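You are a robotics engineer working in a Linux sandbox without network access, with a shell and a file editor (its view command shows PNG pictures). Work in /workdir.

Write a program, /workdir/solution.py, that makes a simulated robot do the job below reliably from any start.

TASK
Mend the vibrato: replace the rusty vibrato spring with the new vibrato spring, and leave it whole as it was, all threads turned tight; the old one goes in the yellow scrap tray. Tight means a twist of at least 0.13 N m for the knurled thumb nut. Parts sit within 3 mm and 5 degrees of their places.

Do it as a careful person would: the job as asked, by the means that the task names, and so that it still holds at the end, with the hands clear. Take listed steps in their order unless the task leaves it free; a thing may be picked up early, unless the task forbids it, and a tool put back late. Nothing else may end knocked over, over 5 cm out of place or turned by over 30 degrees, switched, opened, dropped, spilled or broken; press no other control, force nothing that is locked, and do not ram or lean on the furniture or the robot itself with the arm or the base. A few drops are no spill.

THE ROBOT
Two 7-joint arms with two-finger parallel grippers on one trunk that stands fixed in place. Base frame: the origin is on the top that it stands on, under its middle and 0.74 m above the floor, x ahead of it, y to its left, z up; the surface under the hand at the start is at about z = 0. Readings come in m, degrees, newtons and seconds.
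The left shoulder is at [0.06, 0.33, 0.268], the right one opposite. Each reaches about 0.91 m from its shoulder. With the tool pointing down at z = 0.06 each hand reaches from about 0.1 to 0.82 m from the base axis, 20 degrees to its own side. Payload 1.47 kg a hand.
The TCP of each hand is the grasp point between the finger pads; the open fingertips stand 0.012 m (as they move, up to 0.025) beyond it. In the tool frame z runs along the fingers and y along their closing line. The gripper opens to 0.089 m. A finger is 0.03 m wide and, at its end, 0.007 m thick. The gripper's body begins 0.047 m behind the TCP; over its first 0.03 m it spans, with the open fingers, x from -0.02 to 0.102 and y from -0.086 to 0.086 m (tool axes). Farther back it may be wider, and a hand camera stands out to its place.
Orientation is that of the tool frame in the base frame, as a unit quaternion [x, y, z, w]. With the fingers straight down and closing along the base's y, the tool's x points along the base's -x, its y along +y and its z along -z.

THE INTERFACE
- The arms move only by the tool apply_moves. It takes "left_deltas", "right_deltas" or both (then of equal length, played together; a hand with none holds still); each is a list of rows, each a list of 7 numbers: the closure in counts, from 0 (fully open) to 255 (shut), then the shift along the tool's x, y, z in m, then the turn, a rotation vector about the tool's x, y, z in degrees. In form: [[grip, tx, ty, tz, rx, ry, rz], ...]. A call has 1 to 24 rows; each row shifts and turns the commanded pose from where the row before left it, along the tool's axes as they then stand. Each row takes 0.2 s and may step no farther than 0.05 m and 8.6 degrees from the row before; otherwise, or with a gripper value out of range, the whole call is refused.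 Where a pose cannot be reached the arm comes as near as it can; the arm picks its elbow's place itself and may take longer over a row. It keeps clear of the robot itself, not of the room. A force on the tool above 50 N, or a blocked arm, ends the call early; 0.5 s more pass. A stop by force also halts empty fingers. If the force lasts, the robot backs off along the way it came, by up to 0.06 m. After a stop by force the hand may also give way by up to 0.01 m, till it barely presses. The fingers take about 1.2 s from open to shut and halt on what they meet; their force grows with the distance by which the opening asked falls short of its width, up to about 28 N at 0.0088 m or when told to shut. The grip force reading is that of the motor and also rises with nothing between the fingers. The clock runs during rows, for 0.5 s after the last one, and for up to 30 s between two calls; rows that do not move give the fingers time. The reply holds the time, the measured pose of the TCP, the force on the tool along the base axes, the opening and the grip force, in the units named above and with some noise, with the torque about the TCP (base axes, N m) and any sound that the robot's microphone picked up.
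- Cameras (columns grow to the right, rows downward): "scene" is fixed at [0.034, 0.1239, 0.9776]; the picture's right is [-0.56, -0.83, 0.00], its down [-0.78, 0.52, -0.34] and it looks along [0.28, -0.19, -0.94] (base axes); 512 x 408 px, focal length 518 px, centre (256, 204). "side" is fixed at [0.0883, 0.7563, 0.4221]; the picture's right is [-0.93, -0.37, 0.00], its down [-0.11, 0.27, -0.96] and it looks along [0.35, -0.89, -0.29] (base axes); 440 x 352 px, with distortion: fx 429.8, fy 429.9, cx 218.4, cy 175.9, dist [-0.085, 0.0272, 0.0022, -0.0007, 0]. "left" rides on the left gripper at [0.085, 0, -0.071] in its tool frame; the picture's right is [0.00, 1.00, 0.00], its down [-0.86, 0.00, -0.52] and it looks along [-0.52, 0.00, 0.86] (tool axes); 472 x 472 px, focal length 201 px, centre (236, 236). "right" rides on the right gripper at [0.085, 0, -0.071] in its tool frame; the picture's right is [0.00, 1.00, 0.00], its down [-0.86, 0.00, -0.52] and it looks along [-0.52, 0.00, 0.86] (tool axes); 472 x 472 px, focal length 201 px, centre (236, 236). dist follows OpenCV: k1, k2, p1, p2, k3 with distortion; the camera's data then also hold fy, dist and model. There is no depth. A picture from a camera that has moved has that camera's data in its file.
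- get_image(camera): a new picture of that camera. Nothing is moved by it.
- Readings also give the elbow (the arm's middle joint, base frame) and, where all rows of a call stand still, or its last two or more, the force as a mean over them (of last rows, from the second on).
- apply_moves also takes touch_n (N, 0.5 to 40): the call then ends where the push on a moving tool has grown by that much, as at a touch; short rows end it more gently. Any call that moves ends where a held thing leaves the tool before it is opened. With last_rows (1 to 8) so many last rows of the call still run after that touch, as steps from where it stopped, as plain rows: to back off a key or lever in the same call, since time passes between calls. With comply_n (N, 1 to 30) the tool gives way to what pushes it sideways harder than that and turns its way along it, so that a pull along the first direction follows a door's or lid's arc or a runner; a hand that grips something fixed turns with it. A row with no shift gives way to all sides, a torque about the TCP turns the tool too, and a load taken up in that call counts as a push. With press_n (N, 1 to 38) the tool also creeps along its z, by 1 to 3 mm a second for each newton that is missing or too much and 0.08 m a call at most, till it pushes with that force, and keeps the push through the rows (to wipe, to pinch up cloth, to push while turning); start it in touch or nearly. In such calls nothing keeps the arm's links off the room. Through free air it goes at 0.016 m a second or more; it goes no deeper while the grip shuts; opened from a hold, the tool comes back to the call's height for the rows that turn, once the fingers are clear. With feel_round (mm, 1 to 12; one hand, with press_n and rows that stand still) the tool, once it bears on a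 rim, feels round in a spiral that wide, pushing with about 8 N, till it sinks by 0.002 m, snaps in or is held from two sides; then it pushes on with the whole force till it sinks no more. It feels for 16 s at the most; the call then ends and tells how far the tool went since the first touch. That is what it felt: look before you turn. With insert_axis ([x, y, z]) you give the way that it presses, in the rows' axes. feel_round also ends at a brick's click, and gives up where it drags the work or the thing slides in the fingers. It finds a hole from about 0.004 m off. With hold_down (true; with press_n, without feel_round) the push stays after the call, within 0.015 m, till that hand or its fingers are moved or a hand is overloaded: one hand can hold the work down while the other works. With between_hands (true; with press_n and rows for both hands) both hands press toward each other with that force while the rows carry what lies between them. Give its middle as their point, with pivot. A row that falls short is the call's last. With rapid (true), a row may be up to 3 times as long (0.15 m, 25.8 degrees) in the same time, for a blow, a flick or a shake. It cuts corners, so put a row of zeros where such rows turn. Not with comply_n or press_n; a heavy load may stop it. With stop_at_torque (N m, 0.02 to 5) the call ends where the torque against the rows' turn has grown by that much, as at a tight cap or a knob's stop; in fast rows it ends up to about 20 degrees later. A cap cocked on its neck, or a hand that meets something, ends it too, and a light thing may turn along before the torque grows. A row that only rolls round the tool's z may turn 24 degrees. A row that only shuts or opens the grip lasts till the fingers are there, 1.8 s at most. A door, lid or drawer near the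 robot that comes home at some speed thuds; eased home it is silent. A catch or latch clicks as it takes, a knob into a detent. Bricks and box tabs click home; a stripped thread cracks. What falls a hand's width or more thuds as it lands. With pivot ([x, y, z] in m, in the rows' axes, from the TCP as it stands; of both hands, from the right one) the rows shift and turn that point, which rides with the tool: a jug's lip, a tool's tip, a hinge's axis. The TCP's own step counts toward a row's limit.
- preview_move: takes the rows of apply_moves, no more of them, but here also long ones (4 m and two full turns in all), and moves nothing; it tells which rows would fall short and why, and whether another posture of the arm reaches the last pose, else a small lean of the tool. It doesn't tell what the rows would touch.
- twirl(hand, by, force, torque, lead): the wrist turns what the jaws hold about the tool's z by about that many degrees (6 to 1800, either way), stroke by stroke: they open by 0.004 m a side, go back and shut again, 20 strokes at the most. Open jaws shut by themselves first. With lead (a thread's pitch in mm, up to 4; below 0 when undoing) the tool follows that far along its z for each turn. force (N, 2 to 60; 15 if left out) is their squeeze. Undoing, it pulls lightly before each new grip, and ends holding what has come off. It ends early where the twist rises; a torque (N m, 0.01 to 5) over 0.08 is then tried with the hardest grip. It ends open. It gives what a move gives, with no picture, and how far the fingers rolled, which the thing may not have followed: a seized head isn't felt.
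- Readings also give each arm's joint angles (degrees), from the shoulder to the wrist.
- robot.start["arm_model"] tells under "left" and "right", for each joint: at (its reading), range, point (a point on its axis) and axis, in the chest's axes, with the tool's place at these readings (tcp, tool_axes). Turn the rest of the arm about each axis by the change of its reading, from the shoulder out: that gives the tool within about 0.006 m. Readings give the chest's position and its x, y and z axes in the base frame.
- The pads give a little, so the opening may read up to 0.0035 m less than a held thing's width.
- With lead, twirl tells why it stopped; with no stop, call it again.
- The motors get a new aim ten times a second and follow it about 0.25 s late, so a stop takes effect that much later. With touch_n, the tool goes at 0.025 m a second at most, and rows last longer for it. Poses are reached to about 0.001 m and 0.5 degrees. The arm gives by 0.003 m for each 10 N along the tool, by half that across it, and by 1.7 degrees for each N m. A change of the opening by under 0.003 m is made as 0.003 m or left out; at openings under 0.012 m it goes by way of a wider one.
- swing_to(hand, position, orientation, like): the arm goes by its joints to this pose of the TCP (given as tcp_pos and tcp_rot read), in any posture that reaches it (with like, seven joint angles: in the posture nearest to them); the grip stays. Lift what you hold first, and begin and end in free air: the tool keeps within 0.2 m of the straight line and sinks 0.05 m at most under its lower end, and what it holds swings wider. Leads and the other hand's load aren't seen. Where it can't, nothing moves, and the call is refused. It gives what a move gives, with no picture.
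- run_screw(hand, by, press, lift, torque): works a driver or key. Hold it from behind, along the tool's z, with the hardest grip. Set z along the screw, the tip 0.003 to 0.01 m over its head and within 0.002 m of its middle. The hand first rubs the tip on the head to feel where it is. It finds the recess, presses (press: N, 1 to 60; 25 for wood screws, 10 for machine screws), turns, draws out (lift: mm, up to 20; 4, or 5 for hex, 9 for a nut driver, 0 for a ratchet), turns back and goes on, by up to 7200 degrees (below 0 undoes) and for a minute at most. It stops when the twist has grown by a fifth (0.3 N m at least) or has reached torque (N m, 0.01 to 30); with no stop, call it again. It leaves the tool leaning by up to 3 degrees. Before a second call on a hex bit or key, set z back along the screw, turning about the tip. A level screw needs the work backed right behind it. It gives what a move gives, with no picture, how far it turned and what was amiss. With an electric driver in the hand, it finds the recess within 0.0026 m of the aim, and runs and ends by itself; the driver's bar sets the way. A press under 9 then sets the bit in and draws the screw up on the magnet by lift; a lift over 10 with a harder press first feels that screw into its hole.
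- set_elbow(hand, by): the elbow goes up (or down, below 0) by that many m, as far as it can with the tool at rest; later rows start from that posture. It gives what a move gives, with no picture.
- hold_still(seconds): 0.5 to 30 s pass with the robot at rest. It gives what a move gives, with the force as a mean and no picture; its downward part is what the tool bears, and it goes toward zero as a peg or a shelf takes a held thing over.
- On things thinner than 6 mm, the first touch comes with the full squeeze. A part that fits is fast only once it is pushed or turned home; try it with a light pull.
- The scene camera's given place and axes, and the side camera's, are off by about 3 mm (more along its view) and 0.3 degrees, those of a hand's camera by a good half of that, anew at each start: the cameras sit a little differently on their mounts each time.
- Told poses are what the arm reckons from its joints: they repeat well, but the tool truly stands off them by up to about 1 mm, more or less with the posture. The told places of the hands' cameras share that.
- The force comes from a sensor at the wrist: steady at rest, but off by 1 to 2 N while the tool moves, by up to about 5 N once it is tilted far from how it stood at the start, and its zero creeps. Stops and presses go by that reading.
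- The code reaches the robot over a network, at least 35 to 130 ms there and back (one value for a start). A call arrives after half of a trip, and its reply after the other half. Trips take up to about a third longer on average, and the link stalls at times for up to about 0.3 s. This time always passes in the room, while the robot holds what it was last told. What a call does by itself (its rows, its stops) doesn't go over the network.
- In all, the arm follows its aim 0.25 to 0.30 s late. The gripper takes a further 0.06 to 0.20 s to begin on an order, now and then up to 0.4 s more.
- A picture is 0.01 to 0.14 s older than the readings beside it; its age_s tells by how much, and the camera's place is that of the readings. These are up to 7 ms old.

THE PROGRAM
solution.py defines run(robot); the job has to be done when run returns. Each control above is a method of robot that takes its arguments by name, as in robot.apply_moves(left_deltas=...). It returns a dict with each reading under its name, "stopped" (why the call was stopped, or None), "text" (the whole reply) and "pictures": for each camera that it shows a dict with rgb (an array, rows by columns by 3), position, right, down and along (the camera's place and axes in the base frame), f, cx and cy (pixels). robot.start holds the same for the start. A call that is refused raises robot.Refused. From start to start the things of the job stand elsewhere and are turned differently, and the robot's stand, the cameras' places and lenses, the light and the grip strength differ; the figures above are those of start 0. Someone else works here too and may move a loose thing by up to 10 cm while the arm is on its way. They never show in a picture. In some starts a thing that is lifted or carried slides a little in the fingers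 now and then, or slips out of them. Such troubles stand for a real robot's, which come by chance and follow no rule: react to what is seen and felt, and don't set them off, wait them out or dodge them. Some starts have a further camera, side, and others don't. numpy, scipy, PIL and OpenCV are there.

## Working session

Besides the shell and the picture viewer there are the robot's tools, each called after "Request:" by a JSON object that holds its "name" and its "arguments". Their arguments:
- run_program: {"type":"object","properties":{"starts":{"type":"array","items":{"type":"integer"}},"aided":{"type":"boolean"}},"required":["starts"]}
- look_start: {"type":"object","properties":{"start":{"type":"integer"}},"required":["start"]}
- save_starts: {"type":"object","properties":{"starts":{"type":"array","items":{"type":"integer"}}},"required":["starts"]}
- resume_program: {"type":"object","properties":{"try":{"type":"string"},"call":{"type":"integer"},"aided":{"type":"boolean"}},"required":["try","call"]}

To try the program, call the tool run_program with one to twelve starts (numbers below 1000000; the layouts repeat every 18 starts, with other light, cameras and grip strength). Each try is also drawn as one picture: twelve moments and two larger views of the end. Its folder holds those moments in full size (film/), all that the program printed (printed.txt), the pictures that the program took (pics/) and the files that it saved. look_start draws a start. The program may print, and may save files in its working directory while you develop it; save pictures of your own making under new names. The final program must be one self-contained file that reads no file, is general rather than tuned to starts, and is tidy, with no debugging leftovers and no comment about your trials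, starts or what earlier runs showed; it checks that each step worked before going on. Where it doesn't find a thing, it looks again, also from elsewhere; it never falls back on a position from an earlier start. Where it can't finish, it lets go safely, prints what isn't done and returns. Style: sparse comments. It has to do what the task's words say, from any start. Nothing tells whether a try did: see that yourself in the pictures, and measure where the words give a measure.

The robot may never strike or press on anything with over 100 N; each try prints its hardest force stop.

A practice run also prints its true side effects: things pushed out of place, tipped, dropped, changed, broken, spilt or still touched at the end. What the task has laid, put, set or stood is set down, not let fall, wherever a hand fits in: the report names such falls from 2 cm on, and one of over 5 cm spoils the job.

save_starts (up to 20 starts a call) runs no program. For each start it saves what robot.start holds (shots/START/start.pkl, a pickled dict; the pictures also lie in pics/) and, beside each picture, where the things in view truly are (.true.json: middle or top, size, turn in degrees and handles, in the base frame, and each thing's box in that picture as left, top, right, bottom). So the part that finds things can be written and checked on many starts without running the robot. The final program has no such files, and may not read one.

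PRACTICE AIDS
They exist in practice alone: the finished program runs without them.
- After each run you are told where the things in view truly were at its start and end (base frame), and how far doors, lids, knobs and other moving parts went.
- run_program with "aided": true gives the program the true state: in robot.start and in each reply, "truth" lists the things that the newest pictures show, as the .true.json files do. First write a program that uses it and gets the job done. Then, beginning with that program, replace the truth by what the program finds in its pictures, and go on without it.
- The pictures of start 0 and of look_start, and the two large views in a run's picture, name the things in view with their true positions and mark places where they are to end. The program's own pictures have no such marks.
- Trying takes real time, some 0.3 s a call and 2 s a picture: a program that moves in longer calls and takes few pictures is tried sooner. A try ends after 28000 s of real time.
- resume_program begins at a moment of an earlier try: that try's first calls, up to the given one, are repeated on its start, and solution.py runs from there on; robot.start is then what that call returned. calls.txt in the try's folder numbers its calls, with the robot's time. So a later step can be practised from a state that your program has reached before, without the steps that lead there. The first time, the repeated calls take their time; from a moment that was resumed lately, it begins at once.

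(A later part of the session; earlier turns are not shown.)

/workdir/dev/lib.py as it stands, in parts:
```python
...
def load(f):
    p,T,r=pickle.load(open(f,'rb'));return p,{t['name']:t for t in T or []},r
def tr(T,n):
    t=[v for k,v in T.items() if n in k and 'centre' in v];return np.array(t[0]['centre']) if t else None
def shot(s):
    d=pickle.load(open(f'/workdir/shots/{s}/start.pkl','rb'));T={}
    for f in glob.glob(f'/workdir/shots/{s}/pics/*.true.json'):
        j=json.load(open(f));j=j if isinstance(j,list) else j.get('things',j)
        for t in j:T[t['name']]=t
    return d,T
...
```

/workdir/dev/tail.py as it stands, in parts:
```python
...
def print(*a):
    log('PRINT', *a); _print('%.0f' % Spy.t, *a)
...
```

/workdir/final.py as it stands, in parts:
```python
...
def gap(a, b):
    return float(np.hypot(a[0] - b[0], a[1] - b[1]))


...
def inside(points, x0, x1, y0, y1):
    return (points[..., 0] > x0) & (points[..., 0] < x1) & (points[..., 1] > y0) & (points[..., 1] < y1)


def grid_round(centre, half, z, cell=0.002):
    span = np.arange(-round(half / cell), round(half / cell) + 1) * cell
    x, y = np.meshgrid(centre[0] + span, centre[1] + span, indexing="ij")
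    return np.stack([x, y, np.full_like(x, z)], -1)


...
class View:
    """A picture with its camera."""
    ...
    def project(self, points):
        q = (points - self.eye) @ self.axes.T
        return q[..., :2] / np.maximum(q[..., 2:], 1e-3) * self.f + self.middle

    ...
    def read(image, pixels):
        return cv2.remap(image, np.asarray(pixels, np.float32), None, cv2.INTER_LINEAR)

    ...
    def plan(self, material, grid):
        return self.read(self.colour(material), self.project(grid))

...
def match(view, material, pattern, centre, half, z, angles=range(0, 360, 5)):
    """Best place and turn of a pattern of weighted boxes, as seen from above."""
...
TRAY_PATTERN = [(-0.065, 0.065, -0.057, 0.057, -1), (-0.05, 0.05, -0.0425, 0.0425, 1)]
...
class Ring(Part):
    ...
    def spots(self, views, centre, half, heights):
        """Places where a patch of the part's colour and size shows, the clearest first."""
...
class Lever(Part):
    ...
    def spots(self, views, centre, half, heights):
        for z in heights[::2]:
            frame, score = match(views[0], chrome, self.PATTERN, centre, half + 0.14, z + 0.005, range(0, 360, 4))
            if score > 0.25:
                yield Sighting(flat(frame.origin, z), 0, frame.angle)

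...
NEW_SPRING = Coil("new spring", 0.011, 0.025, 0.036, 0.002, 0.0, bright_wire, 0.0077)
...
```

```bash
cd /workdir; head -n 215 runs/013_start0/log.txt | cut -c1-260
```

```text
1    r 2.7 swing 0  [0.2995, -0.4497, 0.2994] F [0.4, 0.3, -0.3] op 0.0888 J [6, -47, -22, 140, -16, 84, -37]  
2    l 5.7 swing 0  [0.2993, 0.4499, 0.3002] F [0.0, 0.0, 0.0] op 0.0888 J [6, -47, -22, 140, -16, 84, -37]  
> find_block
3    pic 003_scene
4    l 8.9 apply 11  [0.2867, 0.0461, 0.149] F [0.3, 0.3, 0.1] op 0.0888 J [42, -14, 8, 145, 2, 49, -40]  
5    pic 005_left
< find_block None (array([0.2812, 0.0302, 0.    ]), np.float64(0.06), ([0.318, 0.03, 0.048], -90.0))
> calibrate left
6    l 12.8 apply 16  [0.2732, 0.0241, 0.1251] F [0.0, 0.1, 0.0] op 0.0888 J [29, -10, 25, 145, 7, 44, 86]  
7    pic 007_left
8    l 13.6 apply 1  [0.2736, 0.0239, 0.1323] F [-0.1, 0.0, -0.2] op 0.0888 J [29, -11, 25, 144, 7, 45, 85]  
9    l 16.4 apply 11  [0.2757, 0.0383, 0.1257] F [0.2, -0.1, 0.3] op 0.0888 J [37, -11, 15, 147, 4, 43, -3]  
10    pic 010_left
11    l 17.2 apply 1  [0.2751, 0.0383, 0.1328] F [0.0, 0.1, -0.2] op 0.0888 J [37, -12, 15, 147, 4, 45, -3]  
12    l 20.0 apply 11  [0.2892, 0.0358, 0.1252] F [-0.1, 0.0, -0.1] op 0.0888 J [45, -9, 6, 145, 1, 43, -92]  
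13    pic 013_left
< calibrate None (array([0.2822, 0.0311, 0.    ]), np.float64(0.06), ([0.318, 0.03, 0.048], -90.0), array([0.4505, 0.1486, 1.25  ]))
14    l 21.2 apply 2  [0.2898, 0.036, 0.1697] F [0.0, 0.0, 0.1] op 0.0888 J [49, -14, 3, 142, 0, 52, -92]  
15    l 24.6 apply 14  [0.2982, 0.4506, 0.3007] F [-0.2, 0.0, -0.1] op 0.0888 J [-1, -44, -17, 140, -12, 83, -42]  
> calibrate right
16    r 27.8 apply 13  [0.2745, 0.0371, 0.1279] F [-0.1, 0.0, 0.1] op 0.0888 J [3, 0, 55, 135, 0, 44, 91]  
17    pic 017_right
18    r 28.6 apply 1  [0.2754, 0.0366, 0.1307] F [-0.1, 0.0, 0.0] op 0.0888 J [3, 0, 55, 134, 1, 45, 90]  
19    r 31.4 apply 11  [0.2769, 0.0226, 0.1244] F [0.1, 0.0, 0.0] op 0.0888 J [7, -2, 50, 137, 2, 44, -2]  
20    pic 020_right
21    r 32.2 apply 1  [0.2771, 0.0226, 0.1326] F [0.2, -0.1, 0.0] op 0.0888 J [7, -4, 50, 136, 4, 45, -3]  
22    r 35.0 apply 11  [0.2913, 0.0257, 0.1246] F [0.2, 0.0, 0.0] op 0.0888 J [10, 0, 46, 135, 0, 44, -91]  
23    pic 023_right
< calibrate None (array([0.2818, 0.0295, 0.    ]), np.float64(-0.04), ([0.318, 0.03, 0.048], -90.0), array([ 1.4406,  0.5839, -2.5   ]))
24    r 36.4 apply 2  [0.2909, 0.0256, 0.1701] F [0.0, -0.1, 0.1] op 0.0888 J [11, -6, 45, 132, 5, 52, -95]  
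25    r 40.0 apply 15  [0.3003, -0.4513, 0.2993] F [0.1, 0.1, -0.1] op 0.0888 J [-33, -41, 4, 140, 3, 81, -60]  
26    pic 026_scene
< find_tray True (Frame(origin=array([ 0.3078, -0.2085,  0.    ]), angle=0), ([0.303, -0.205, 0.024], -90.0))
> take_from_stud left thumb nut
27    l 43.5 apply 12  [0.2808, 0.0298, 0.1286] F [-0.1, -0.1, -0.1] op 0.0888 J [34, -10, 19, 145, 4, 44, -39]  
28    pic 028_left
< register  (array([0.2821, 0.0309, 0.    ]), np.float64(0.08), ([0.318, 0.03, 0.048], -90.0))
29    l 45.3 apply 1  [0.282, 0.0298, 0.1288] F [0.0, 0.1, -0.1] op 0.0328 J [34, -10, 19, 145, 4, 44, -39]  
30    l 46.5 apply 3 {'touch_n': 3.0} [0.2831, 0.0308, 0.117] F [-0.1, 0.0, 0.2] op 0.0328 J [34, -8, 18, 145, 4, 42, -40]  
31    l 47.3 apply 1  [0.283, 0.0309, 0.117] F [-0.1, -0.1, 0.2] op 0.0328 J [34, -8, 18, 146, 4, 42, -40]  
32    l 48.1 apply 1  [0.2831, 0.0308, 0.117] F [-0.3, 0.0, 0.2] op 0.0328 J [34, -8, 18, 146, 4, 42, -40]  
33    l 48.8 apply 1  [0.2818, 0.0316, 0.117] F [0.0, 0.0, 0.1] op 0.0328 J [34, -9, 19, 146, 4, 41, -39]  
34    l 49.6 apply 1  [0.2823, 0.031, 0.1167] F [0.0, -0.2, 0.1] op 0.0328 J [34, -9, 19, 146, 4, 41, -39]  
35    l 52.0 apply 9 {'touch_n': 3.0} [0.2821, 0.0309, 0.1] F [-0.1, 0.2, 0.1] op 0.0328 J [34, -6, 19, 146, 2, 39, -38]  
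36    l 117.9 twirl 0 {'by': -1500} [0.2819, 0.0316, 0.103] F [0.1, 0.0, 0.2] op 0.0321 J [-15, -16, 68, 145, 23, 43, 175]  ['fingers rolled: -950.0', 'strokes: 6']
37    l 191.9 twirl 0 {'by': -1500} [0.282, 0.0313, 0.105] F [-0.1, 0.1, 0.0] op 0.0323 J [-13, -16, 66, 145, 23, 43, 175]  ['fingers rolled: -900.0', 'strokes: 6']
38    l 222.1 twirl 0 {'by': -1500} [0.2809, 0.0318, 0.1109] F [0.0, 0.1, -0.3] op 0.0209 J [-15, -20, 69, 145, 28, 46, 171] it has come off its thread and is still held ['fingers rolled: -360.0', 'strokes: 3']
39    l 223.0 apply 1  [0.2809, 0.0319, 0.1109] F [0.0, 0.3, -0.3] op 0.0209 J [-15, -20, 69, 145, 28, 46, 171]  
40    l 224.4 apply 4  [0.2815, 0.0317, 0.1321] F [-0.1, 0.3, -0.4] op 0.0209 J [-18, -29, 69, 143, 34, 53, 167]  
> set_down left 
< choose P([0.3468 0.1558 0.0385] 60 0) 
42    l 230.0 apply 24  [0.3311, 0.1247, 0.1323] F [0.2, 0.2, -0.1] op 0.0209 J [14, -18, 22, 151, 9, 45, -25]  
43    l 232.2 apply 8  [0.3472, 0.1555, 0.1326] F [0.1, 0.1, -0.3] op 0.0209 J [22, -18, 8, 152, 3, 45, -91]  
44    l 236.1 apply 17 {'touch_n': 3} [0.3466, 0.1558, 0.0506] F [0.2, 0.4, 0.0] op 0.0209 J [22, -4, 9, 156, 1, 27, -89]  
45    l 238.4 apply 16 {'touch_n': 3.0} [0.3472, 0.1555, 0.0379] F [0.0, 0.2, 0.7] op 0.0209 J [21, -1, 9, 156, 0, 24, -88] stopped in row 9 (left hand): the force on the tool changed by as much as was asked;  
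46    l 239.6 apply 1  [0.3472, 0.1556, 0.0378] F [0.2, 0.2, -0.1] op 0.0321 J [21, -1, 9, 156, 0, 24, -88]  
47    l 241.2 apply 5  [0.3468, 0.1562, 0.1323] F [0.2, 0.3, -0.1] op 0.0321 J [22, -18, 8, 152, 3, 45, -91]  
> take_from_stud left washer
48    l 242.7 apply 4  [0.2821, 0.0308, 0.1317] F [0.2, 0.4, 0.0] op 0.0883 J [27, -11, 26, 145, 7, 45, -42]  
49    pic 049_left
< register  (array([0.2819, 0.0313, 0.    ]), np.float64(-0.01), ([0.318, 0.031, 0.048], -90.0))
50    l 244.3 apply 1  [0.2822, 0.031, 0.1316] F [0.1, 0.3, 0.1] op 0.0379 J [27, -11, 26, 145, 7, 45, -42]  
51    l 245.9 apply 5 {'touch_n': 3.0} [0.2819, 0.0318, 0.1088] F [0.3, 0.2, 0.1] op 0.0379 J [26, -8, 26, 146, 5, 40, -41]  
52    l 246.7 apply 1  [0.2821, 0.0317, 0.1092] F [0.2, 0.3, 0.2] op 0.0379 J [26, -8, 26, 146, 5, 40, -41]  
53    l 247.4 apply 1  [0.2821, 0.0317, 0.1091] F [0.3, 0.2, 0.1] op 0.0379 J [26, -8, 26, 146, 5, 40, -41]  
54    l 248.2 apply 1  [0.2821, 0.0317, 0.1091] F [0.2, 0.1, 0.0] op 0.0379 J [26, -8, 26, 146, 5, 40, -41]  
55    l 249.0 apply 1  [0.2822, 0.0318, 0.1091] F [0.2, 0.2, 0.1] op 0.0379 J [26, -8, 26, 146, 5, 41, -40]  
56    l 249.8 apply 1  [0.2821, 0.0318, 0.1091] F [0.2, 0.2, 0.1] op 0.0379 J [26, -8, 26, 146, 5, 41, -40]  
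57    l 252.1 apply 9 {'touch_n': 3.0} [0.2815, 0.0315, 0.0927] F [0.2, 0.2, 0.3] op 0.0379 J [26, -5, 27, 147, 4, 37, -39]  
58    l 253.5 apply 1  [0.2815, 0.0315, 0.0928] F [0.2, 0.1, 0.6] op 0.0256 J [26, -5, 27, 147, 4, 37, -39]  
59    l 255.5 apply 7  [0.2814, 0.0313, 0.1318] F [0.2, 0.3, 0.0] op 0.0256 J [27, -11, 26, 145, 6, 45, -42]  
> set_down left 
< choose P([0.3473 0.1559 0.0442] 90 0) 
61    l 256.9 apply 4  [0.347, 0.1565, 0.1325] F [0.2, 0.1, 0.2] op 0.0256 J [19, -18, 11, 152, 5, 45, -62]  
62    l 260.7 apply 16 {'touch_n': 3} [0.3475, 0.1559, 0.0567] F [0.2, 0.0, 0.0] op 0.0256 J [18, -5, 13, 155, 2, 29, -60]  
63    l 262.9 apply 16 {'touch_n': 3.0} [0.3476, 0.1558, 0.0447] F [0.2, 0.4, 0.8] op 0.0256 J [18, -2, 13, 156, 1, 26, -59] stopped in row 8 (left hand): the force on the tool changed by as much as was asked;  
64    l 264.1 apply 1  [0.3476, 0.1558, 0.0447] F [0.4, 0.2, 0.3] op 0.0377 J [18, -2, 13, 156, 1, 26, -59]  
65    l 265.7 apply 5  [0.347, 0.1559, 0.1329] F [0.3, 0.2, 0.0] op 0.0377 J [19, -18, 11, 152, 4, 46, -62]  
> take_from_stud left vibrato arm
66    l 267.2 apply 4  [0.2819, 0.0307, 0.1325] F [0.2, 0.2, 0.1] op 0.0883 J [27, -11, 25, 145, 7, 45, -41]  
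67    pic 067_left
< register  (array([0.2817, 0.0313, 0.    ]), np.float64(0.21), ([0.318, 0.031, 0.048], -90.0))
68    l 268.8 apply 1  [0.282, 0.0309, 0.1324] F [0.4, 0.2, 0.1] op 0.0332 J [27, -11, 25, 145, 7, 45, -42]  
69    l 270.6 apply 6 {'touch_n': 3.0} [0.2819, 0.0311, 0.1025] F [0.1, 0.3, 0.1] op 0.0332 J [27, -7, 26, 147, 5, 39, -39]  
70    l 271.4 apply 1  [0.282, 0.031, 0.1029] F [0.2, 0.2, 0.3] op 0.0332 J [27, -7, 26, 147, 5, 39, -39]  
71    l 272.1 apply 1  [0.282, 0.031, 0.1029] F [0.2, 0.2, 0.2] op 0.0332 J [27, -7, 26, 147, 5, 39, -40]  
72    l 272.9 apply 1  [0.282, 0.031, 0.1029] F [0.4, 0.1, 0.2] op 0.0332 J [27, -7, 26, 147, 5, 39, -40]  
73    l 273.7 apply 1  [0.282, 0.031, 0.1029] F [0.3, 0.2, 0.2] op 0.0332 J [27, -7, 26, 147, 5, 39, -40]  
74    l 274.5 apply 1  [0.281, 0.0316, 0.1025] F [0.2, 0.1, 0.3] op 0.0332 J [27, -7, 26, 147, 5, 39, -40]  
75    l 276.6 apply 8 {'touch_n': 3.0} [0.2815, 0.0315, 0.0867] F [0.2, 0.1, 0.2] op 0.0332 J [27, -4, 26, 148, 3, 36, -38]  
76    l 278.0 apply 1  [0.2815, 0.0315, 0.0867] F [0.0, 0.0, 0.2] op 0.022 J [27, -4, 26, 148, 3, 36, -38]  
77    l 280.2 apply 8  [0.2819, 0.0317, 0.1318] F [0.1, 0.1, -0.4] op 0.022 J [27, -11, 25, 145, 7, 45, -41]  
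> set_down left 
< choose P([0.3911 0.1868 0.0377] 90 0) 
79    l 282.6 apply 5  [0.3908, 0.1867, 0.1322] F [0.1, 0.1, -0.3] op 0.022 J [16, -12, 7, 147, 2, 45, -67]  
80    l 287.3 apply 17 {'touch_n': 3} [0.3916, 0.1874, 0.0507] F [0.3, 0.3, -0.1] op 0.022 J [15, 0, 7, 151, 0, 28, -66]  
81    l 289.7 apply 16 {'touch_n': 3.0} [0.3919, 0.1872, 0.038] F [0.2, 0.4, 0.4] op 0.022 J [15, 2, 7, 151, 0, 25, -65] stopped in row 9 (left hand): the force on the tool changed by as much as was asked;  
82    l 290.7 apply 1  [0.3919, 0.1872, 0.0379] F [0.2, 0.2, 0.3] op 0.0336 J [15, 2, 7, 151, 0, 25, -65]  
83    l 292.2 apply 5  [0.3914, 0.187, 0.1322] F [0.1, 0.3, 0.3] op 0.0336 J [15, -12, 7, 147, 2, 45, -68]  
84    l 293.0 apply 1  [0.391, 0.187, 0.17] F [0.2, 0.2, 0.1] op 0.0336 J [16, -17, 7, 144, 2, 52, -68]  
85    l 295.2 apply 8  [0.3008, 0.4501, 0.3003] F [0.2, -0.1, 0.3] op 0.0336 J [-11, -42, -10, 140, -7, 82, -48]  
> take_from_stud right rusty spring
86    r 299.1 apply 13  [0.2811, 0.0308, 0.1316] F [-0.2, 0.3, 0.3] op 0.0888 J [-24, -5, 82, 134, 8, 46, -37]  
87    pic 087_right
< register  (array([0.2816, 0.0298, 0.    ]), np.float64(-0.14), ([0.318, 0.031, 0.048], -90.0))
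88    r 300.9 apply 1  [0.2813, 0.0308, 0.1313] F [-0.4, 0.5, 0.2] op 0.0332 J [-25, -5, 83, 134, 7, 46, -37]  
89    r 304.1 apply 9 {'touch_n': 3.0} [0.2808, 0.0304, 0.0877] F [-0.2, 0.4, 0.4] op 0.0332 J [-51, -13, 109, 136, 20, 40, -46]  
90    r 304.9 apply 1  [0.2803, 0.0299, 0.0875] F [-0.1, 0.7, 0.4] op 0.0332 J [-50, -13, 109, 137, 20, 40, -46]  
91    r 305.6 apply 1  [0.281, 0.03, 0.0875] F [-0.2, 0.5, 0.3] op 0.0332 J [-50, -13, 109, 136, 20, 40, -46]  
92    r 306.4 apply 1  [0.281, 0.0299, 0.0875] F [-0.3, 0.5, 0.4] op 0.0332 J [-50, -13, 109, 137, 20, 40, -46]  
93    r 307.2 apply 1  [0.2819, 0.0292, 0.0875] F [-0.1, 0.4, 0.4] op 0.0332 J [-50, -13, 109, 137, 20, 40, -46]  
94    r 308.0 apply 1  [0.2818, 0.0292, 0.0876] F [-0.2, 0.3, 0.3] op 0.0332 J [-50, -13, 109, 137, 20, 40, -46]  
95    r 310.3 apply 9 {'touch_n': 3.0} [0.2816, 0.0299, 0.071] F [-0.3, 0.5, 0.5] op 0.0332 J [-55, -16, 114, 137, 25, 38, -49]  
96    r 311.7 apply 1  [0.2816, 0.0299, 0.071] F [-0.4, 0.4, 0.6] op 0.022 J [-55, -16, 114, 137, 25, 38, -49]  
97    r 314.5 apply 11  [0.2819, 0.0302, 0.1318] F [-0.3, 0.6, 0.0] op 0.022 J [-25, -8, 83, 134, 11, 46, -40]  
98    r 317.0 apply 9  [0.3073, -0.2938, 0.1489] F [-0.3, 0.5, 0.2] op 0.022 J [-12, -43, 21, 164, 16, 58, -95]  
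99    pic 099_right
100    r 318.2 apply 1  [0.3076, -0.2938, 0.1697] F [-0.5, 0.6, -0.1] op 0.022 J [-12, -45, 20, 162, 16, 62, -95]  
101    r 320.4 apply 8  [0.3006, -0.4502, 0.2997] F [-0.6, 0.6, 0.2] op 0.022 J [-42, -43, 11, 140, 7, 82, -65]  
102    pic 102_scene
< find_tray True (Frame(origin=array([ 0.3076, -0.2082,  0.    ]), angle=0), ([0.303, -0.205, 0.024], -90.0))
> set_down right 
< choose P([ 0.3076 -0.2082  0.051 ] -90 0) 
104    r 323.8 apply 8  [0.3086, -0.2087, 0.1318] F [-0.4, 0.6, 0.3] op 0.022 J [-7, -37, 35, 161, 26, 53, -84]  
105    r 327.1 apply 14 {'touch_n': 3} [0.3086, -0.2084, 0.0629] F [-0.3, 0.6, 0.4] op 0.022 J [-10, -23, 42, 166, 28, 34, -83]  
106    r 329.3 apply 15 {'touch_n': 3.0} [0.3091, -0.2087, 0.0512] F [-0.4, 0.8, 0.9] op 0.022 J [-11, -19, 43, 166, 27, 30, -82] stopped in row 8 (right hand): the force on the tool changed by as much as was asked; 
107    r 331.2 apply 1  [0.3081, -0.2082, 0.051] F [-0.4, 0.6, 0.5] op 0.034 J [-11, -20, 44, 166, 27, 30, -82]  
108    r 332.8 apply 5  [0.3084, -0.2079, 0.132] F [-0.2, 0.6, 0.5] op 0.034 J [-6, -37, 34, 161, 25, 53, -83]  
> inspect right rusty spring S([ 0.3092 -0.2087  0.0287] lean 0 head 89.9 q 1.00)
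109    r 334.3 apply 2  [0.3485, -0.2531, 0.1315] F [-0.3, 0.5, 0.3] op 0.0888 J [-15, -29, 31, 157, 19, 50, -90]  
110    pic 110_right
111    r 335.5 apply 2  [0.2686, -0.2538, 0.1316] F [-0.5, 0.6, 0.5] op 0.0888 J [-5, -52, 28, 170, 25, 61, -90]  
112    pic 112_right
< inspect S([ 0.3082 -0.2084  0.0276] lean 0 head 0.0 q 0.80) ('truth', (array([ 0.309, -0.208,  0.029]), -90.0, 0), 'err', array([-0.8, -0.4, -1.4]))
113    r 336.7 apply 2  [0.307, -0.2936, 0.15] F [-0.6, 0.4, 0.1] op 0.0888 J [-13, -43, 22, 164, 18, 58, -96]  
114    pic 114_right
115    r 337.9 apply 1  [0.3072, -0.293, 0.1699] F [-0.5, 0.6, 0.2] op 0.0888 J [-13, -45, 21, 162, 17, 63, -96]  
116    r 340.1 apply 8  [0.2998, -0.4499, 0.3002] F [-0.3, 0.8, 0.6] op 0.0888 J [-44, -43, 12, 140, 8, 82, -66]  
117    pic 117_scene
< find_tray True (Frame(origin=array([ 0.3076, -0.2082,  0.    ]), angle=0), ([0.303, -0.205, 0.024], -90.0))
118    pic 118_scene
> inspect left new spring S([0.3976 0.1478 0.02  ] lean 0 head 0.0 q 0.00)
119    l 344.2 apply 8  [0.3573, 0.193, 0.1324] F [0.2, 0.0, 0.1] op 0.0888 J [19, -19, 5, 153, 2, 46, -67]  
120    pic 120_left
121    l 346.2 apply 3  [0.4373, 0.1914, 0.1319] F [0.1, 0.0, 0.1] op 0.0888 J [17, -4, 2, 139, 0, 45, -70]  
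122    pic 122_left
< inspect S([0.3935 0.1526 0.008 ] lean 90 head 0.0 q 0.69) ('truth', (array([ 0.208, -0.142,  0.013]), -145.0, 0), 'err', array([185.5, 294.6,  -5. ]))
> grasp left new spring S([0.3935 0.1526 0.0333] lean 90 head 0.0 q 0.69)
< choose P([0.4044 0.1526 0.0539] 180 18) 
124    l 349.8 apply 13  [0.4041, 0.1521, 0.1326] F [0.0, 0.1, 0.7] op 0.0349 J [17, 4, 6, 126, 7, 65, 19]  
125    l 353.0 apply 13 {'touch_n': 3.0} [0.4034, 0.1524, 0.0722] F [0.0, -0.1, 0.8] op 0.0349 J [17, 11, 6, 129, 7, 56, 18]  
126    l 353.8 apply 1  [0.4034, 0.1524, 0.072] F [0.0, -0.2, 0.9] op 0.0349 J [17, 11, 6, 129, 7, 55, 18]  
127    l 354.5 apply 1  [0.4035, 0.1526, 0.072] F [0.1, -0.1, 0.8] op 0.0349 J [17, 11, 6, 130, 7, 55, 19]  
128    l 355.3 apply 1  [0.4043, 0.1519, 0.0719] F [-0.1, -0.1, 0.7] op 0.0349 J [17, 11, 6, 129, 7, 55, 19]  
129    l 356.1 apply 1  [0.4043, 0.1519, 0.0718] F [-0.2, -0.2, 0.8] op 0.0349 J [17, 11, 6, 129, 7, 55, 19]  
130    l 356.9 apply 1  [0.4051, 0.1527, 0.0719] F [0.0, -0.4, 0.8] op 0.0349 J [17, 11, 6, 129, 7, 56, 18]  
131    l 359.2 apply 9 {'touch_n': 3.0} [0.4044, 0.1527, 0.0538] F [-0.1, -0.3, 0.7] op 0.0349 J [17, 13, 6, 130, 7, 53, 18]  
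132    l 360.6 apply 1  [0.4044, 0.1527, 0.0538] F [-0.1, -0.2, 0.6] op 0.0 J [17, 13, 6, 130, 7, 53, 18]  
PRINT the grip missed the new spring; trying again
> recover
133    l 362.0 apply 4  [0.4042, 0.1524, 0.1328] F [0.0, -0.2, 0.6] op 0.0 J [17, 4, 6, 126, 7, 65, 19]  
> inspect left new spring S([0.3935 0.1526 0.0333] lean 90 head 0.0 q 0.69)
134    l 365.1 apply 13  [0.354, 0.1975, 0.1323] F [0.2, 0.2, 0.2] op 0.0888 J [24, -20, 0, 154, 0, 46, -66]  
135    pic 135_left
136    l 366.9 apply 2  [0.4332, 0.1976, 0.132] F [0.0, 0.1, 0.2] op 0.0888 J [22, -5, -2, 140, 0, 45, -70]  
137    pic 137_left
< inspect S([0.3931 0.1518 0.0105] lean 90 head -176.3 q 0.72) ('truth', (array([ 0.208, -0.142,  0.013]), -145.0, 0), 'err', array([185.1, 293.8,  -2.5]))
> grasp left new spring S([0.3931 0.1518 0.0333] lean 90 head -176.3 q 0.72)
< choose P([0.404  0.1525 0.0539] 184 18) 
139    l 370.7 apply 14  [0.4033, 0.1527, 0.1316] F [-0.3, -0.1, 0.6] op 0.0344 J [21, 4, 1, 127, 9, 65, 21]  
140    l 373.7 apply 12 {'touch_n': 3.0} [0.404, 0.1525, 0.0721] F [-0.1, 0.0, 0.5] op 0.0344 J [21, 10, 1, 130, 9, 55, 20]  
141    l 375.3 apply 1  [0.4046, 0.1534, 0.0725] F [0.1, -0.2, 0.9] op 0.0344 J [21, 10, 1, 130, 9, 55, 20]  
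142    l 376.0 apply 1  [0.4046, 0.1534, 0.0724] F [0.1, -0.3, 0.9] op 0.0344 J [21, 10, 1, 130, 9, 55, 20]  
143    l 376.8 apply 1  [0.4036, 0.1524, 0.0714] F [-0.2, -0.3, 0.8] op 0.0344 J [21, 10, 1, 130, 9, 55, 20]  
144    l 379.2 apply 9 {'touch_n': 3.0} [0.4035, 0.1527, 0.0539] F [0.1, -0.3, 0.8] op 0.0344 J [21, 13, 2, 130, 9, 52, 20]  
145    l 380.6 apply 1  [0.4035, 0.1525, 0.054] F [0.1, 0.0, 0.6] op 0.0 J [21, 13, 2, 130, 9, 52, 20]  
PRINT the grip missed the new spring; trying again
> recover
146    l 382.0 apply 4  [0.4042, 0.1527, 0.1319] F [-0.1, -0.2, 0.8] op 0.0 J [20, 4, 2, 127, 8, 65, 21]  
147    l 382.7 apply 1  [0.4044, 0.1524, 0.1699] F [0.0, -0.3, 0.5] op 0.0 J [20, 0, 2, 124, 8, 71, 22]  
148    l 385.9 apply 9  [0.3026, 0.4487, 0.3011] F [0.5, 0.3, 0.4] op 0.0 J [9, -46, -23, 139, -17, 85, -36]  
> inspect right new spring S([0.3931 0.1518 0.0333] lean 90 head -176.3 q 0.72)
149    r 390.3 apply 15  [0.4329, 0.1061, 0.132] F [-0.3, 0.3, 0.3] op 0.0888 J [-87, -37, 127, 98, 32, 61, -61]  
150    pic 150_right
151    r 392.1 apply 2  [0.3537, 0.1073, 0.1317] F [-0.6, 0.5, 0.3] op 0.0888 J [-73, -28, 123, 110, 28, 56, -53]  
152    pic 152_right
< inspect S([0.3937 0.1464 0.0045] lean 90 head -1.9 q 0.65) ('truth', (array([ 0.208, -0.142,  0.013]), -145.0, 0), 'err', array([185.7, 288.4,  -8.5]))
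> grasp right new spring S([0.3937 0.1464 0.0333] lean 90 head -1.9 q 0.65)
< choose P([0.4046 0.1461 0.0539] -182 18) 
154    r 396.7 apply 14  [0.4043, 0.1454, 0.1311] F [-0.5, 0.5, 0.4] op 0.0349 J [-95, -52, 122, 76, 51, 90, 26]  
155    r 399.7 apply 12 {'touch_n': 3.0} [0.4038, 0.1456, 0.0719] F [-0.6, 0.2, 0.5] op 0.0349 J [-96, -55, 126, 79, 53, 83, 24]  
156    r 400.4 apply 1  [0.4037, 0.1454, 0.0718] F [-0.7, 0.6, 0.6] op 0.0349 J [-96, -55, 126, 80, 54, 83, 24]  
157    r 401.2 apply 1  [0.4042, 0.1463, 0.0722] F [-0.7, 0.7, 0.1] op 0.0349 J [-96, -55, 126, 79, 53, 84, 24]  
158    r 402.0 apply 1  [0.4042, 0.1459, 0.0719] F [-0.8, 0.6, 0.3] op 0.0349 J [-96, -55, 126, 79, 53, 84, 24]  
159    r 402.8 apply 1  [0.4042, 0.1459, 0.0719] F [-0.9, 0.7, 0.4] op 0.0349 J [-96, -55, 126, 79, 53, 84, 24]  
160    r 403.7 apply 1  [0.4045, 0.1462, 0.0718] F [-0.8, 0.5, 0.5] op 0.0349 J [-96, -55, 126, 79, 53, 83, 24]  
161    r 406.0 apply 9 {'touch_n': 3.0} [0.4039, 0.1466, 0.0538] F [-0.8, 0.4, 0.6] op 0.0349 J [-96, -57, 127, 80, 55, 82, 23]  
162    r 407.4 apply 1  [0.404, 0.1466, 0.0538] F [-0.8, 0.3, 0.5] op 0.0 J [-96, -57, 127, 80, 55, 82, 23]  
PRINT the grip missed the new spring; trying again
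> recover
163    r 408.8 apply 4  [0.404, 0.1464, 0.1325] F [-1.2, 0.5, 0.7] op 0.0 J [-95, -51, 123, 76, 51, 89, 26]  
164    r 409.6 apply 1  [0.4039, 0.1463, 0.1702] F [-0.8, 0.7, 0.6] op 0.0 J [-96, -49, 121, 73, 50, 94, 28]  
165    r 414.1 apply 16  [0.2994, -0.4487, 0.3008] F [-0.8, 0.4, 0.5] op 0.0 J [-36, -42, 7, 140, 4, 82, -61]  
> inspect left new spring S([0.3937 0.1464 0.0333] lean 90 head -1.9 q 0.65)
166    l 417.1 apply 8  [0.3531, 0.1928, 0.1321] F [0.2, 0.1, 0.4] op 0.0888 J [42, -21, -17, 154, -8, 46, -58]  
167    pic 167_left
168    l 419.1 apply 3  [0.4322, 0.1915, 0.1331] F [0.1, 0.2, 0.2] op 0.0888 J [42, -6, -22, 140, -3, 45, -67]  
169    pic 169_left
< inspect S([0.3932 0.1524 0.008 ] lean 90 head 0.0 q 0.71) ('truth', (array([ 0.208, -0.142,  0.013]), -145.0, 0), 'err', array([185.2, 294.4,  -5. ]))
> grasp left new spring S([0.3932 0.1524 0.0333] lean 90 head 0.0 q 0.71)
< choose P([0.4041 0.1524 0.0539] 180 18) 
171    l 423.5 apply 13  [0.4037, 0.1534, 0.1319] F [-0.2, -0.1, 0.5] op 0.0351 J [39, 4, -16, 127, 9, 65, 18]  
172    l 426.6 apply 13 {'touch_n': 3.0} [0.4034, 0.1527, 0.0717] F [0.2, -0.3, 0.6] op 0.0351 J [42, 11, -19, 130, 13, 56, 14]  
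173    l 427.4 apply 1  [0.4032, 0.1525, 0.0718] F [-0.1, -0.3, 0.6] op 0.0351 J [42, 11, -19, 130, 13, 56, 14]  
174    l 428.2 apply 1  [0.4033, 0.1525, 0.0718] F [0.2, -0.2, 0.6] op 0.0351 J [42, 11, -19, 130, 13, 56, 14]  
```

```bash
cd /workdir; cat dev/lib.py dev/t5.py dev/maps.py dev/crops.py dev/mont.py; ls runs/013_start0 runs/013_start0/pics | head -80
```

```text
import glob,pickle,os,sys,json
import numpy as np,cv2
np.set_printoptions(suppress=True,precision=4,linewidth=200)
exec(''.join(open(f).read() for f in sorted(glob.glob('/workdir/src/[ab]*.py'))))
def load(f):
    p,T,r=pickle.load(open(f,'rb'));return p,{t['name']:t for t in T or []},r
def tr(T,n):
    t=[v for k,v in T.items() if n in k and 'centre' in v];return np.array(t[0]['centre']) if t else None
def shot(s):
    d=pickle.load(open(f'/workdir/shots/{s}/start.pkl','rb'));T={}
    for f in glob.glob(f'/workdir/shots/{s}/pics/*.true.json'):
        j=json.load(open(f));j=j if isinstance(j,list) else j.get('things',j)
        for t in j:T[t['name']]=t
    return d,T
def toolR(v):
    y=v.axes[0];x=-0.8556*v.axes[1]-0.5176*v.axes[2];return np.array([x,y,np.cross(x,y)]).T
exec(open('/workdir/dev/lib.py').read())
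import time
H=np.arange(0.005,0.09,0.008)
def test(files,part,key,off=(0.01,-0.008,0)):
    V=[]
    for f in files:
        p,T,r=load(f);V.append(View(p))
    c=tr(T,key);t=time.time()
    if part is ARM:c=c-[0,0.043,0]
    o=None
    for g in list(part.spots(V,c+off,0.03,H))[:3]:
        o=part.examine(V,g)
        if o:break
    print(files[0][5:-4].ljust(22),part.name,None if o is None else ((o.centre-c)*1e3,round(o.lean),round(o.heading,1),round(o.quality,2)),[v['tilt'] for k,v in T.items() if key in k],round(time.time()-t,1))
for d in sorted(glob.glob('runs/009*')):test([d+'/s0.pkl',d+'/s2.pkl'],NEW_SPRING,'new vib')
for d in sorted(glob.glob('runs/010*')):
    if os.path.exists(d+'/n2_see.pkl'):
        test([d+'/a2_far.pkl',d+'/a2_see.pkl'],ARM,'vibrato arm');test([d+'/a2_far.pkl',d+'/n2_far.pkl'],NUT,'nut');test([d+'/a2_far.pkl',d+'/w2_far.pkl'],WASHER,'washer');test([d+'/s_far.pkl',d+'/o_park.pkl'],OLD_SPRING,'rusty')
d='runs/010_start6';test([d+'/a2_far.pkl',d+'/w2_far.pkl'],WASHER,'washer')
d='runs/010_start2';test([d+'/n_low.pkl',d+'/lost.pkl'],NUT,'nut')
exec(open('/workdir/dev/lib.py').read())
rows=[]
for mat,key,pat in ((brass,'nut','runs/010*/n2_far.pkl'),(brass,'nut','runs/010*/n2_see.pkl'),(rust,'rusty','runs/010*/o_park.pkl'),(rust,'rusty','runs/010*/o_see.pkl'),(chrome,'new vib','runs/009_start1*/s2.pkl')):
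    row=[]
    for f in sorted(glob.glob(pat))[:6]:
        p,T,r=load(f);v=View(p);c=tr(T,key);u=v.project(c);h=0.028/v.pixel_size(c);g=np.linspace(-h,h,130)
        G=np.stack(np.meshgrid(g,g),-1)+u
        row+= [(255*(v.read(p['rgb'],G)[:,:,::-1]/255.)**0.7).astype(np.uint8),np.repeat((v.read(v.colour(mat),G)*255).astype(np.uint8)[...,None],3,2)]
    rows.append(np.hstack(row))
cv2.imwrite('v.png',np.vstack(rows))
import sys,pickle,glob,cv2,numpy as np
# crops.py out name half scale cols files...
out,name,half,size,cols=sys.argv[1:6];half=float(half);size=int(size);cols=int(cols)
ims=[]
for f in sys.argv[6:]:
    p,T,r=pickle.load(open(f,'rb'))
    t=[t for t in T or [] if name in t['name']]
    if not t: continue
    X=np.array(t[0]['centre'])-p['position'];w=X@p['along']
    u,v=X@p['right']/w*p['f']+p['cx'],X@p['down']/w*p['f']+p['cy'];h=half/w*p['f']
    M=np.array([[2*h/size,0,u-h-.5],[0,2*h/size,v-h-.5]])
    im=cv2.warpAffine(p['rgb'][:,:,::-1],M,(size,size),flags=cv2.INTER_CUBIC|cv2.WARP_INVERSE_MAP)
    im=(255*(im/255.)**0.7).astype(np.uint8)
    cv2.putText(im,f.split('start')[-1][:-4],(2,11),0,0.4,(0,255,255),1);ims.append(im)
W=np.zeros((size*((len(ims)+cols-1)//cols),size*cols,3),np.uint8)
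for k,i in enumerate(ims):W[k//cols*size:k//cols*size+size,k%cols*size:k%cols*size+size]=i
cv2.imwrite(out,W)
import sys,cv2,numpy as np
# mont.py out cols scale crop(x0,y0,x1,y1|-) files...
out,cols,sc,crop=sys.argv[1:5];cols=int(cols);sc=float(sc)
ims=[]
for f in sys.argv[5:]:
    im=cv2.imread(f)
    if crop!='-':
        x0,y0,x1,y1=map(int,crop.split(','));im=im[y0:y1,x0:x1]
    im=cv2.resize(im,None,fx=sc,fy=sc,interpolation=cv2.INTER_CUBIC)
    cv2.putText(im,'/'.join(f.split('/')[-2:])[:-4],(3,14),0,0.45,(0,255,255),1);ims.append(im)
h=max(i.shape[0] for i in ims);w=max(i.shape[1] for i in ims)
W=np.zeros((h*((len(ims)+cols-1)//cols),w*cols,3),np.uint8)
for k,i in enumerate(ims):W[k//cols*h:k//cols*h+i.shape[0],k%cols*w:k%cols*w+i.shape[1]]=i
cv2.imwrite(out,W)
runs/013_start0:
003_scene.pkl
005_left.pkl
007_left.pkl
010_left.pkl
013_left.pkl
017_right.pkl
020_right.pkl
023_right.pkl
026_scene.pkl
028_left.pkl
049_left.pkl
067_left.pkl
087_right.pkl
099_right.pkl
102_scene.pkl
110_right.pkl
112_right.pkl
114_right.pkl
117_scene.pkl
118_scene.pkl
120_left.pkl
122_left.pkl
135_left.pkl
137_left.pkl
150_right.pkl
152_right.pkl
167_left.pkl
169_left.pkl
181_left.pkl
183_left.pkl
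194_right.pkl
196_right.pkl
207_left.pkl
209_left.pkl
calls.txt
film
film.png
log.txt
pics
printed.txt
solution.py

runs/013_start0/pics:
000_left.json
000_left.png
000_right.json
000_right.png
000_scene.json
000_scene.png
000_side.json
000_side.png
004_scene.json
004_scene.png
006_left.json
006_left.png
009_left.json
009_left.png
012_left.json
012_left.png
016_left.json
016_left.png
021_right.json
021_right.png
024_right.json
024_right.png
028_right.json
028_right.png
031_scene.json
031_scene.png
033_left.json
033_left.png
060_left.json
060_left.png
080_left.json
080_left.png
102_right.json
102_right.png
115_right.json
115_right.png
```

```bash
cd /workdir; cat > dev/show.py <<'E'
import sys,pickle,cv2,numpy as np
# show.py out cols size pkl...
out,cols,size=sys.argv[1],int(sys.argv[2]),int(sys.argv[3]);ims=[]
for f in sys.argv[4:]:
    p=pickle.load(open(f,'rb'))[0];im=p['rgb'][:,:,::-1];s=size/max(im.shape[:2])
    im=cv2.resize(im,None,fx=s,fy=s,interpolation=cv2.INTER_CUBIC if s>1 else cv2.INTER_AREA);im=(255*(im/255.)**0.8).astype(np.uint8)
    cv2.putText(im,f.split('start')[-1][:-4],(3,14),0,0.5,(0,255,255),1);ims.append(im)
W=np.zeros((size*((len(ims)+cols-1)//cols),size*cols,3),np.uint8)
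for k,i in enumerate(ims):W[k//cols*size:k//cols*size+i.shape[0],k%cols*size:k%cols*size+i.shape[1]]=i
cv2.imwrite(out,W)
E
d=runs/013_start0; python dev/show.py v.png 2 640 $d/118_scene.pkl $d/114_right.pkl $d/120_left.pkl $d/028_left.pkl
```

```text
(no output)
```

View /workdir/v.png

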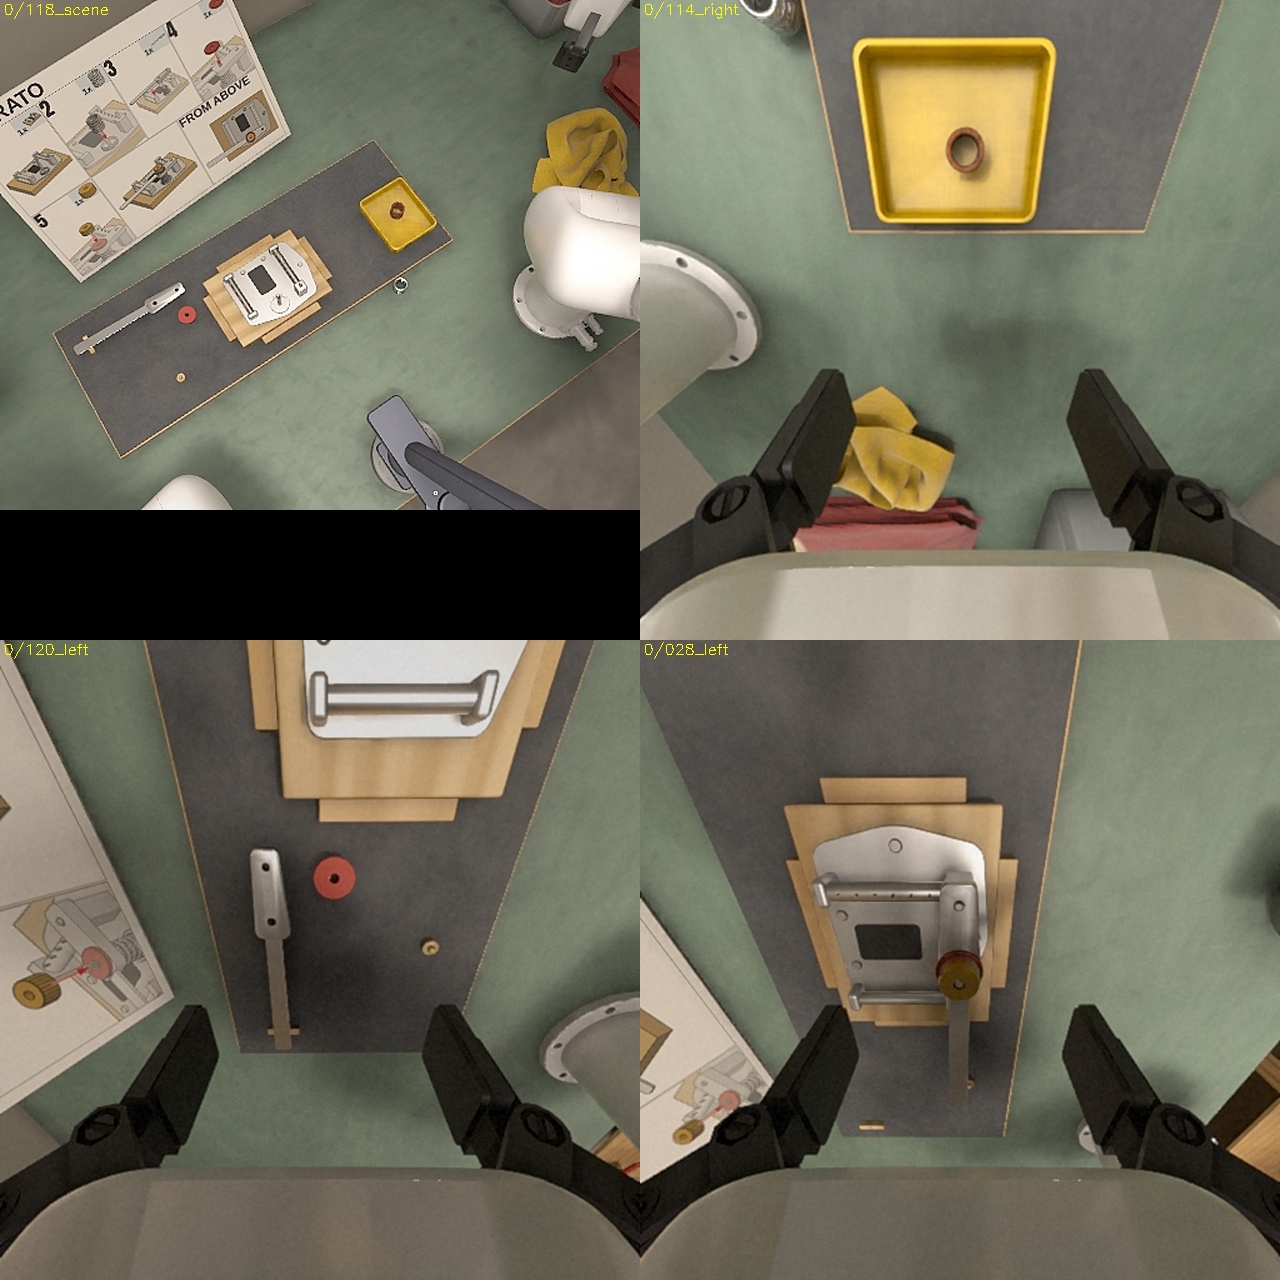

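```bash
cd /workdir; cat > dev/t6.py <<'E'
exec(open('/workdir/dev/lib.py').read())
import itertools
d='runs/013_start0/'
for f in ('099_right','114_right','117_scene','026_scene'):
    p,T,_=load(d+f+'.pkl');v=View(p);fr,s=match(v,yellow,TRAY_PATTERN,(0.28,0.03),0.45,0.028,range(0,180,5));print(f,fr,s,tr(T,'yellow'))
p,T,_=load(d+'114_right.pkl');v=View(p)
for pt in ([0.303,-0.18,0.016],[0.28,-0.2,0.016],[0.33,-0.22,0.016]):
    u=v.project(np.array(pt))[None,None];print(v.read(v.yellow,u),v.read(v.warm,u),v.read(p['rgb'],u))
for s in range(18):
    dd,T=shot(s);v=View(dd['pictures']['scene']);c=tr(T,'new vib');S=tr(T,'nut')
    if c is None: print(s,'hidden');continue
    sp=list(itertools.islice(NEW_SPRING.spots([v],S,0.45,[0.02]),60))
    sp=[x for x in sp if 0<x.centre[0]<S[0]+0.24]
    sp=[x for x in sp if not inside(x.centre-S,-0.03,0.1,-0.09,0.14)]
    print(s,[i for i,x in enumerate(sp) if gap(x.centre,c)<0.015],len(sp),c,[x.centre[:2].round(2).tolist() for x in sp[:3]])
E
python dev/t6.py
```

```text
099_right Frame(origin=array([ 0.288, -0.206,  0.   ]), angle=90) 0.4954414963722229 [ 0.303 -0.205  0.024]
114_right Frame(origin=array([ 0.288, -0.206,  0.   ]), angle=90) 0.40473678708076477 [ 0.303 -0.205  0.024]
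117_scene Frame(origin=array([ 0.308, -0.21 ,  0.   ]), angle=0) 0.8181152939796448 [ 0.303 -0.205  0.024]
026_scene Frame(origin=array([ 0.308, -0.21 ,  0.   ]), angle=0) 0.8746122121810913 [ 0.303 -0.205  0.024]
[[0.7034]] [[0.217]] [[[237 189  92]]]
[[0.7945]] [[0.2258]] [[[253 201  89]]]
[[0.7066]] [[0.223]] [[[229 183  89]]]
0 [7] 17 [ 0.208 -0.142  0.013] [[0.02, -0.29], [0.0, -0.05], [0.05, -0.28]]
1 [3] 12 [ 0.126 -0.115  0.013] [[0.04, -0.28], [0.14, -0.4], [0.12, -0.31]]
2 [0] 11 [ 0.296 -0.081  0.025] [[0.3, -0.08], [0.05, -0.27], [0.1, -0.29]]
3 [3] 20 [ 0.236 -0.175  0.025] [[0.02, 0.29], [0.25, 0.13], [0.46, -0.08]]
4 [2] 16 [ 0.086 -0.164  0.013] [[0.02, 0.29], [0.42, -0.23], [0.09, -0.16]]
5 [1] 22 [ 0.336 -0.076  0.025] [[0.33, -0.22], [0.34, -0.08], [0.41, -0.13]]
6 [0] 18 [ 0.21  -0.14   0.013] [[0.21, -0.15], [0.01, -0.3], [0.5, -0.02]]
7 [0] 13 [ 0.178 -0.085  0.013] [[0.18, -0.08], [0.05, -0.26], [0.11, -0.29]]
8 [0] 15 [ 0.259 -0.066  0.025] [[0.26, -0.07], [0.05, -0.28], [0.02, 0.03]]
9 [7] 21 [ 0.202 -0.096  0.013] [[0.52, 0.29], [0.5, 0.4], [0.5, -0.09]]
10 [12] 15 [ 0.193 -0.119  0.011] [[0.02, 0.04], [0.03, -0.29], [0.12, 0.3]]
11 [0] 13 [ 0.211 -0.093  0.013] [[0.21, -0.09], [0.09, 0.3], [0.02, -0.28]]
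12 [0] 15 [ 0.194 -0.117  0.013] [[0.19, -0.11], [0.0, -0.04], [0.08, 0.28]]
13 [2] 20 [ 0.233 -0.084  0.025] [[0.02, 0.28], [0.51, -0.13], [0.23, -0.09]]
14 [1] 13 [ 0.334 -0.171  0.025] [[0.3, 0.12], [0.34, -0.16], [0.03, 0.29]]
15 [1] 17 [ 0.273 -0.065  0.025] [[0.3, 0.23], [0.28, -0.06], [0.0, 0.05]]
16 [2] 18 [ 0.347 -0.078  0.025] [[0.08, -0.05], [0.11, -0.29], [0.36, -0.08]]
17 [10] 21 [ 0.193 -0.139  0.011] [[0.5, 0.28], [0.5, -0.1], [0.51, -0.02]]
```

```bash
cd /workdir; cat > dev/t7.py <<'E'
exec(open('/workdir/dev/lib.py').read())
ims=[]
for s in range(18):
    dd,T=shot(s);p=dd['pictures']['scene'];v=View(p);c=tr(T,'new vib')
    g=grid_round(c,0.045,0.02,0.0005);px=v.project(g)
    a=cv2.remap(p['rgb'],px.astype(np.float32),None,cv2.INTER_CUBIC)[:,:,::-1]
    b=np.repeat((v.plan(bright_wire,g)*255).astype(np.uint8)[...,None],3,2)
    ims.append(np.hstack([a,b]))
cv2.imwrite('v.png',np.vstack([np.hstack(ims[i:i+3]) for i in range(0,18,3)]))
E
python dev/t7.py
```

```text
(no output)
```

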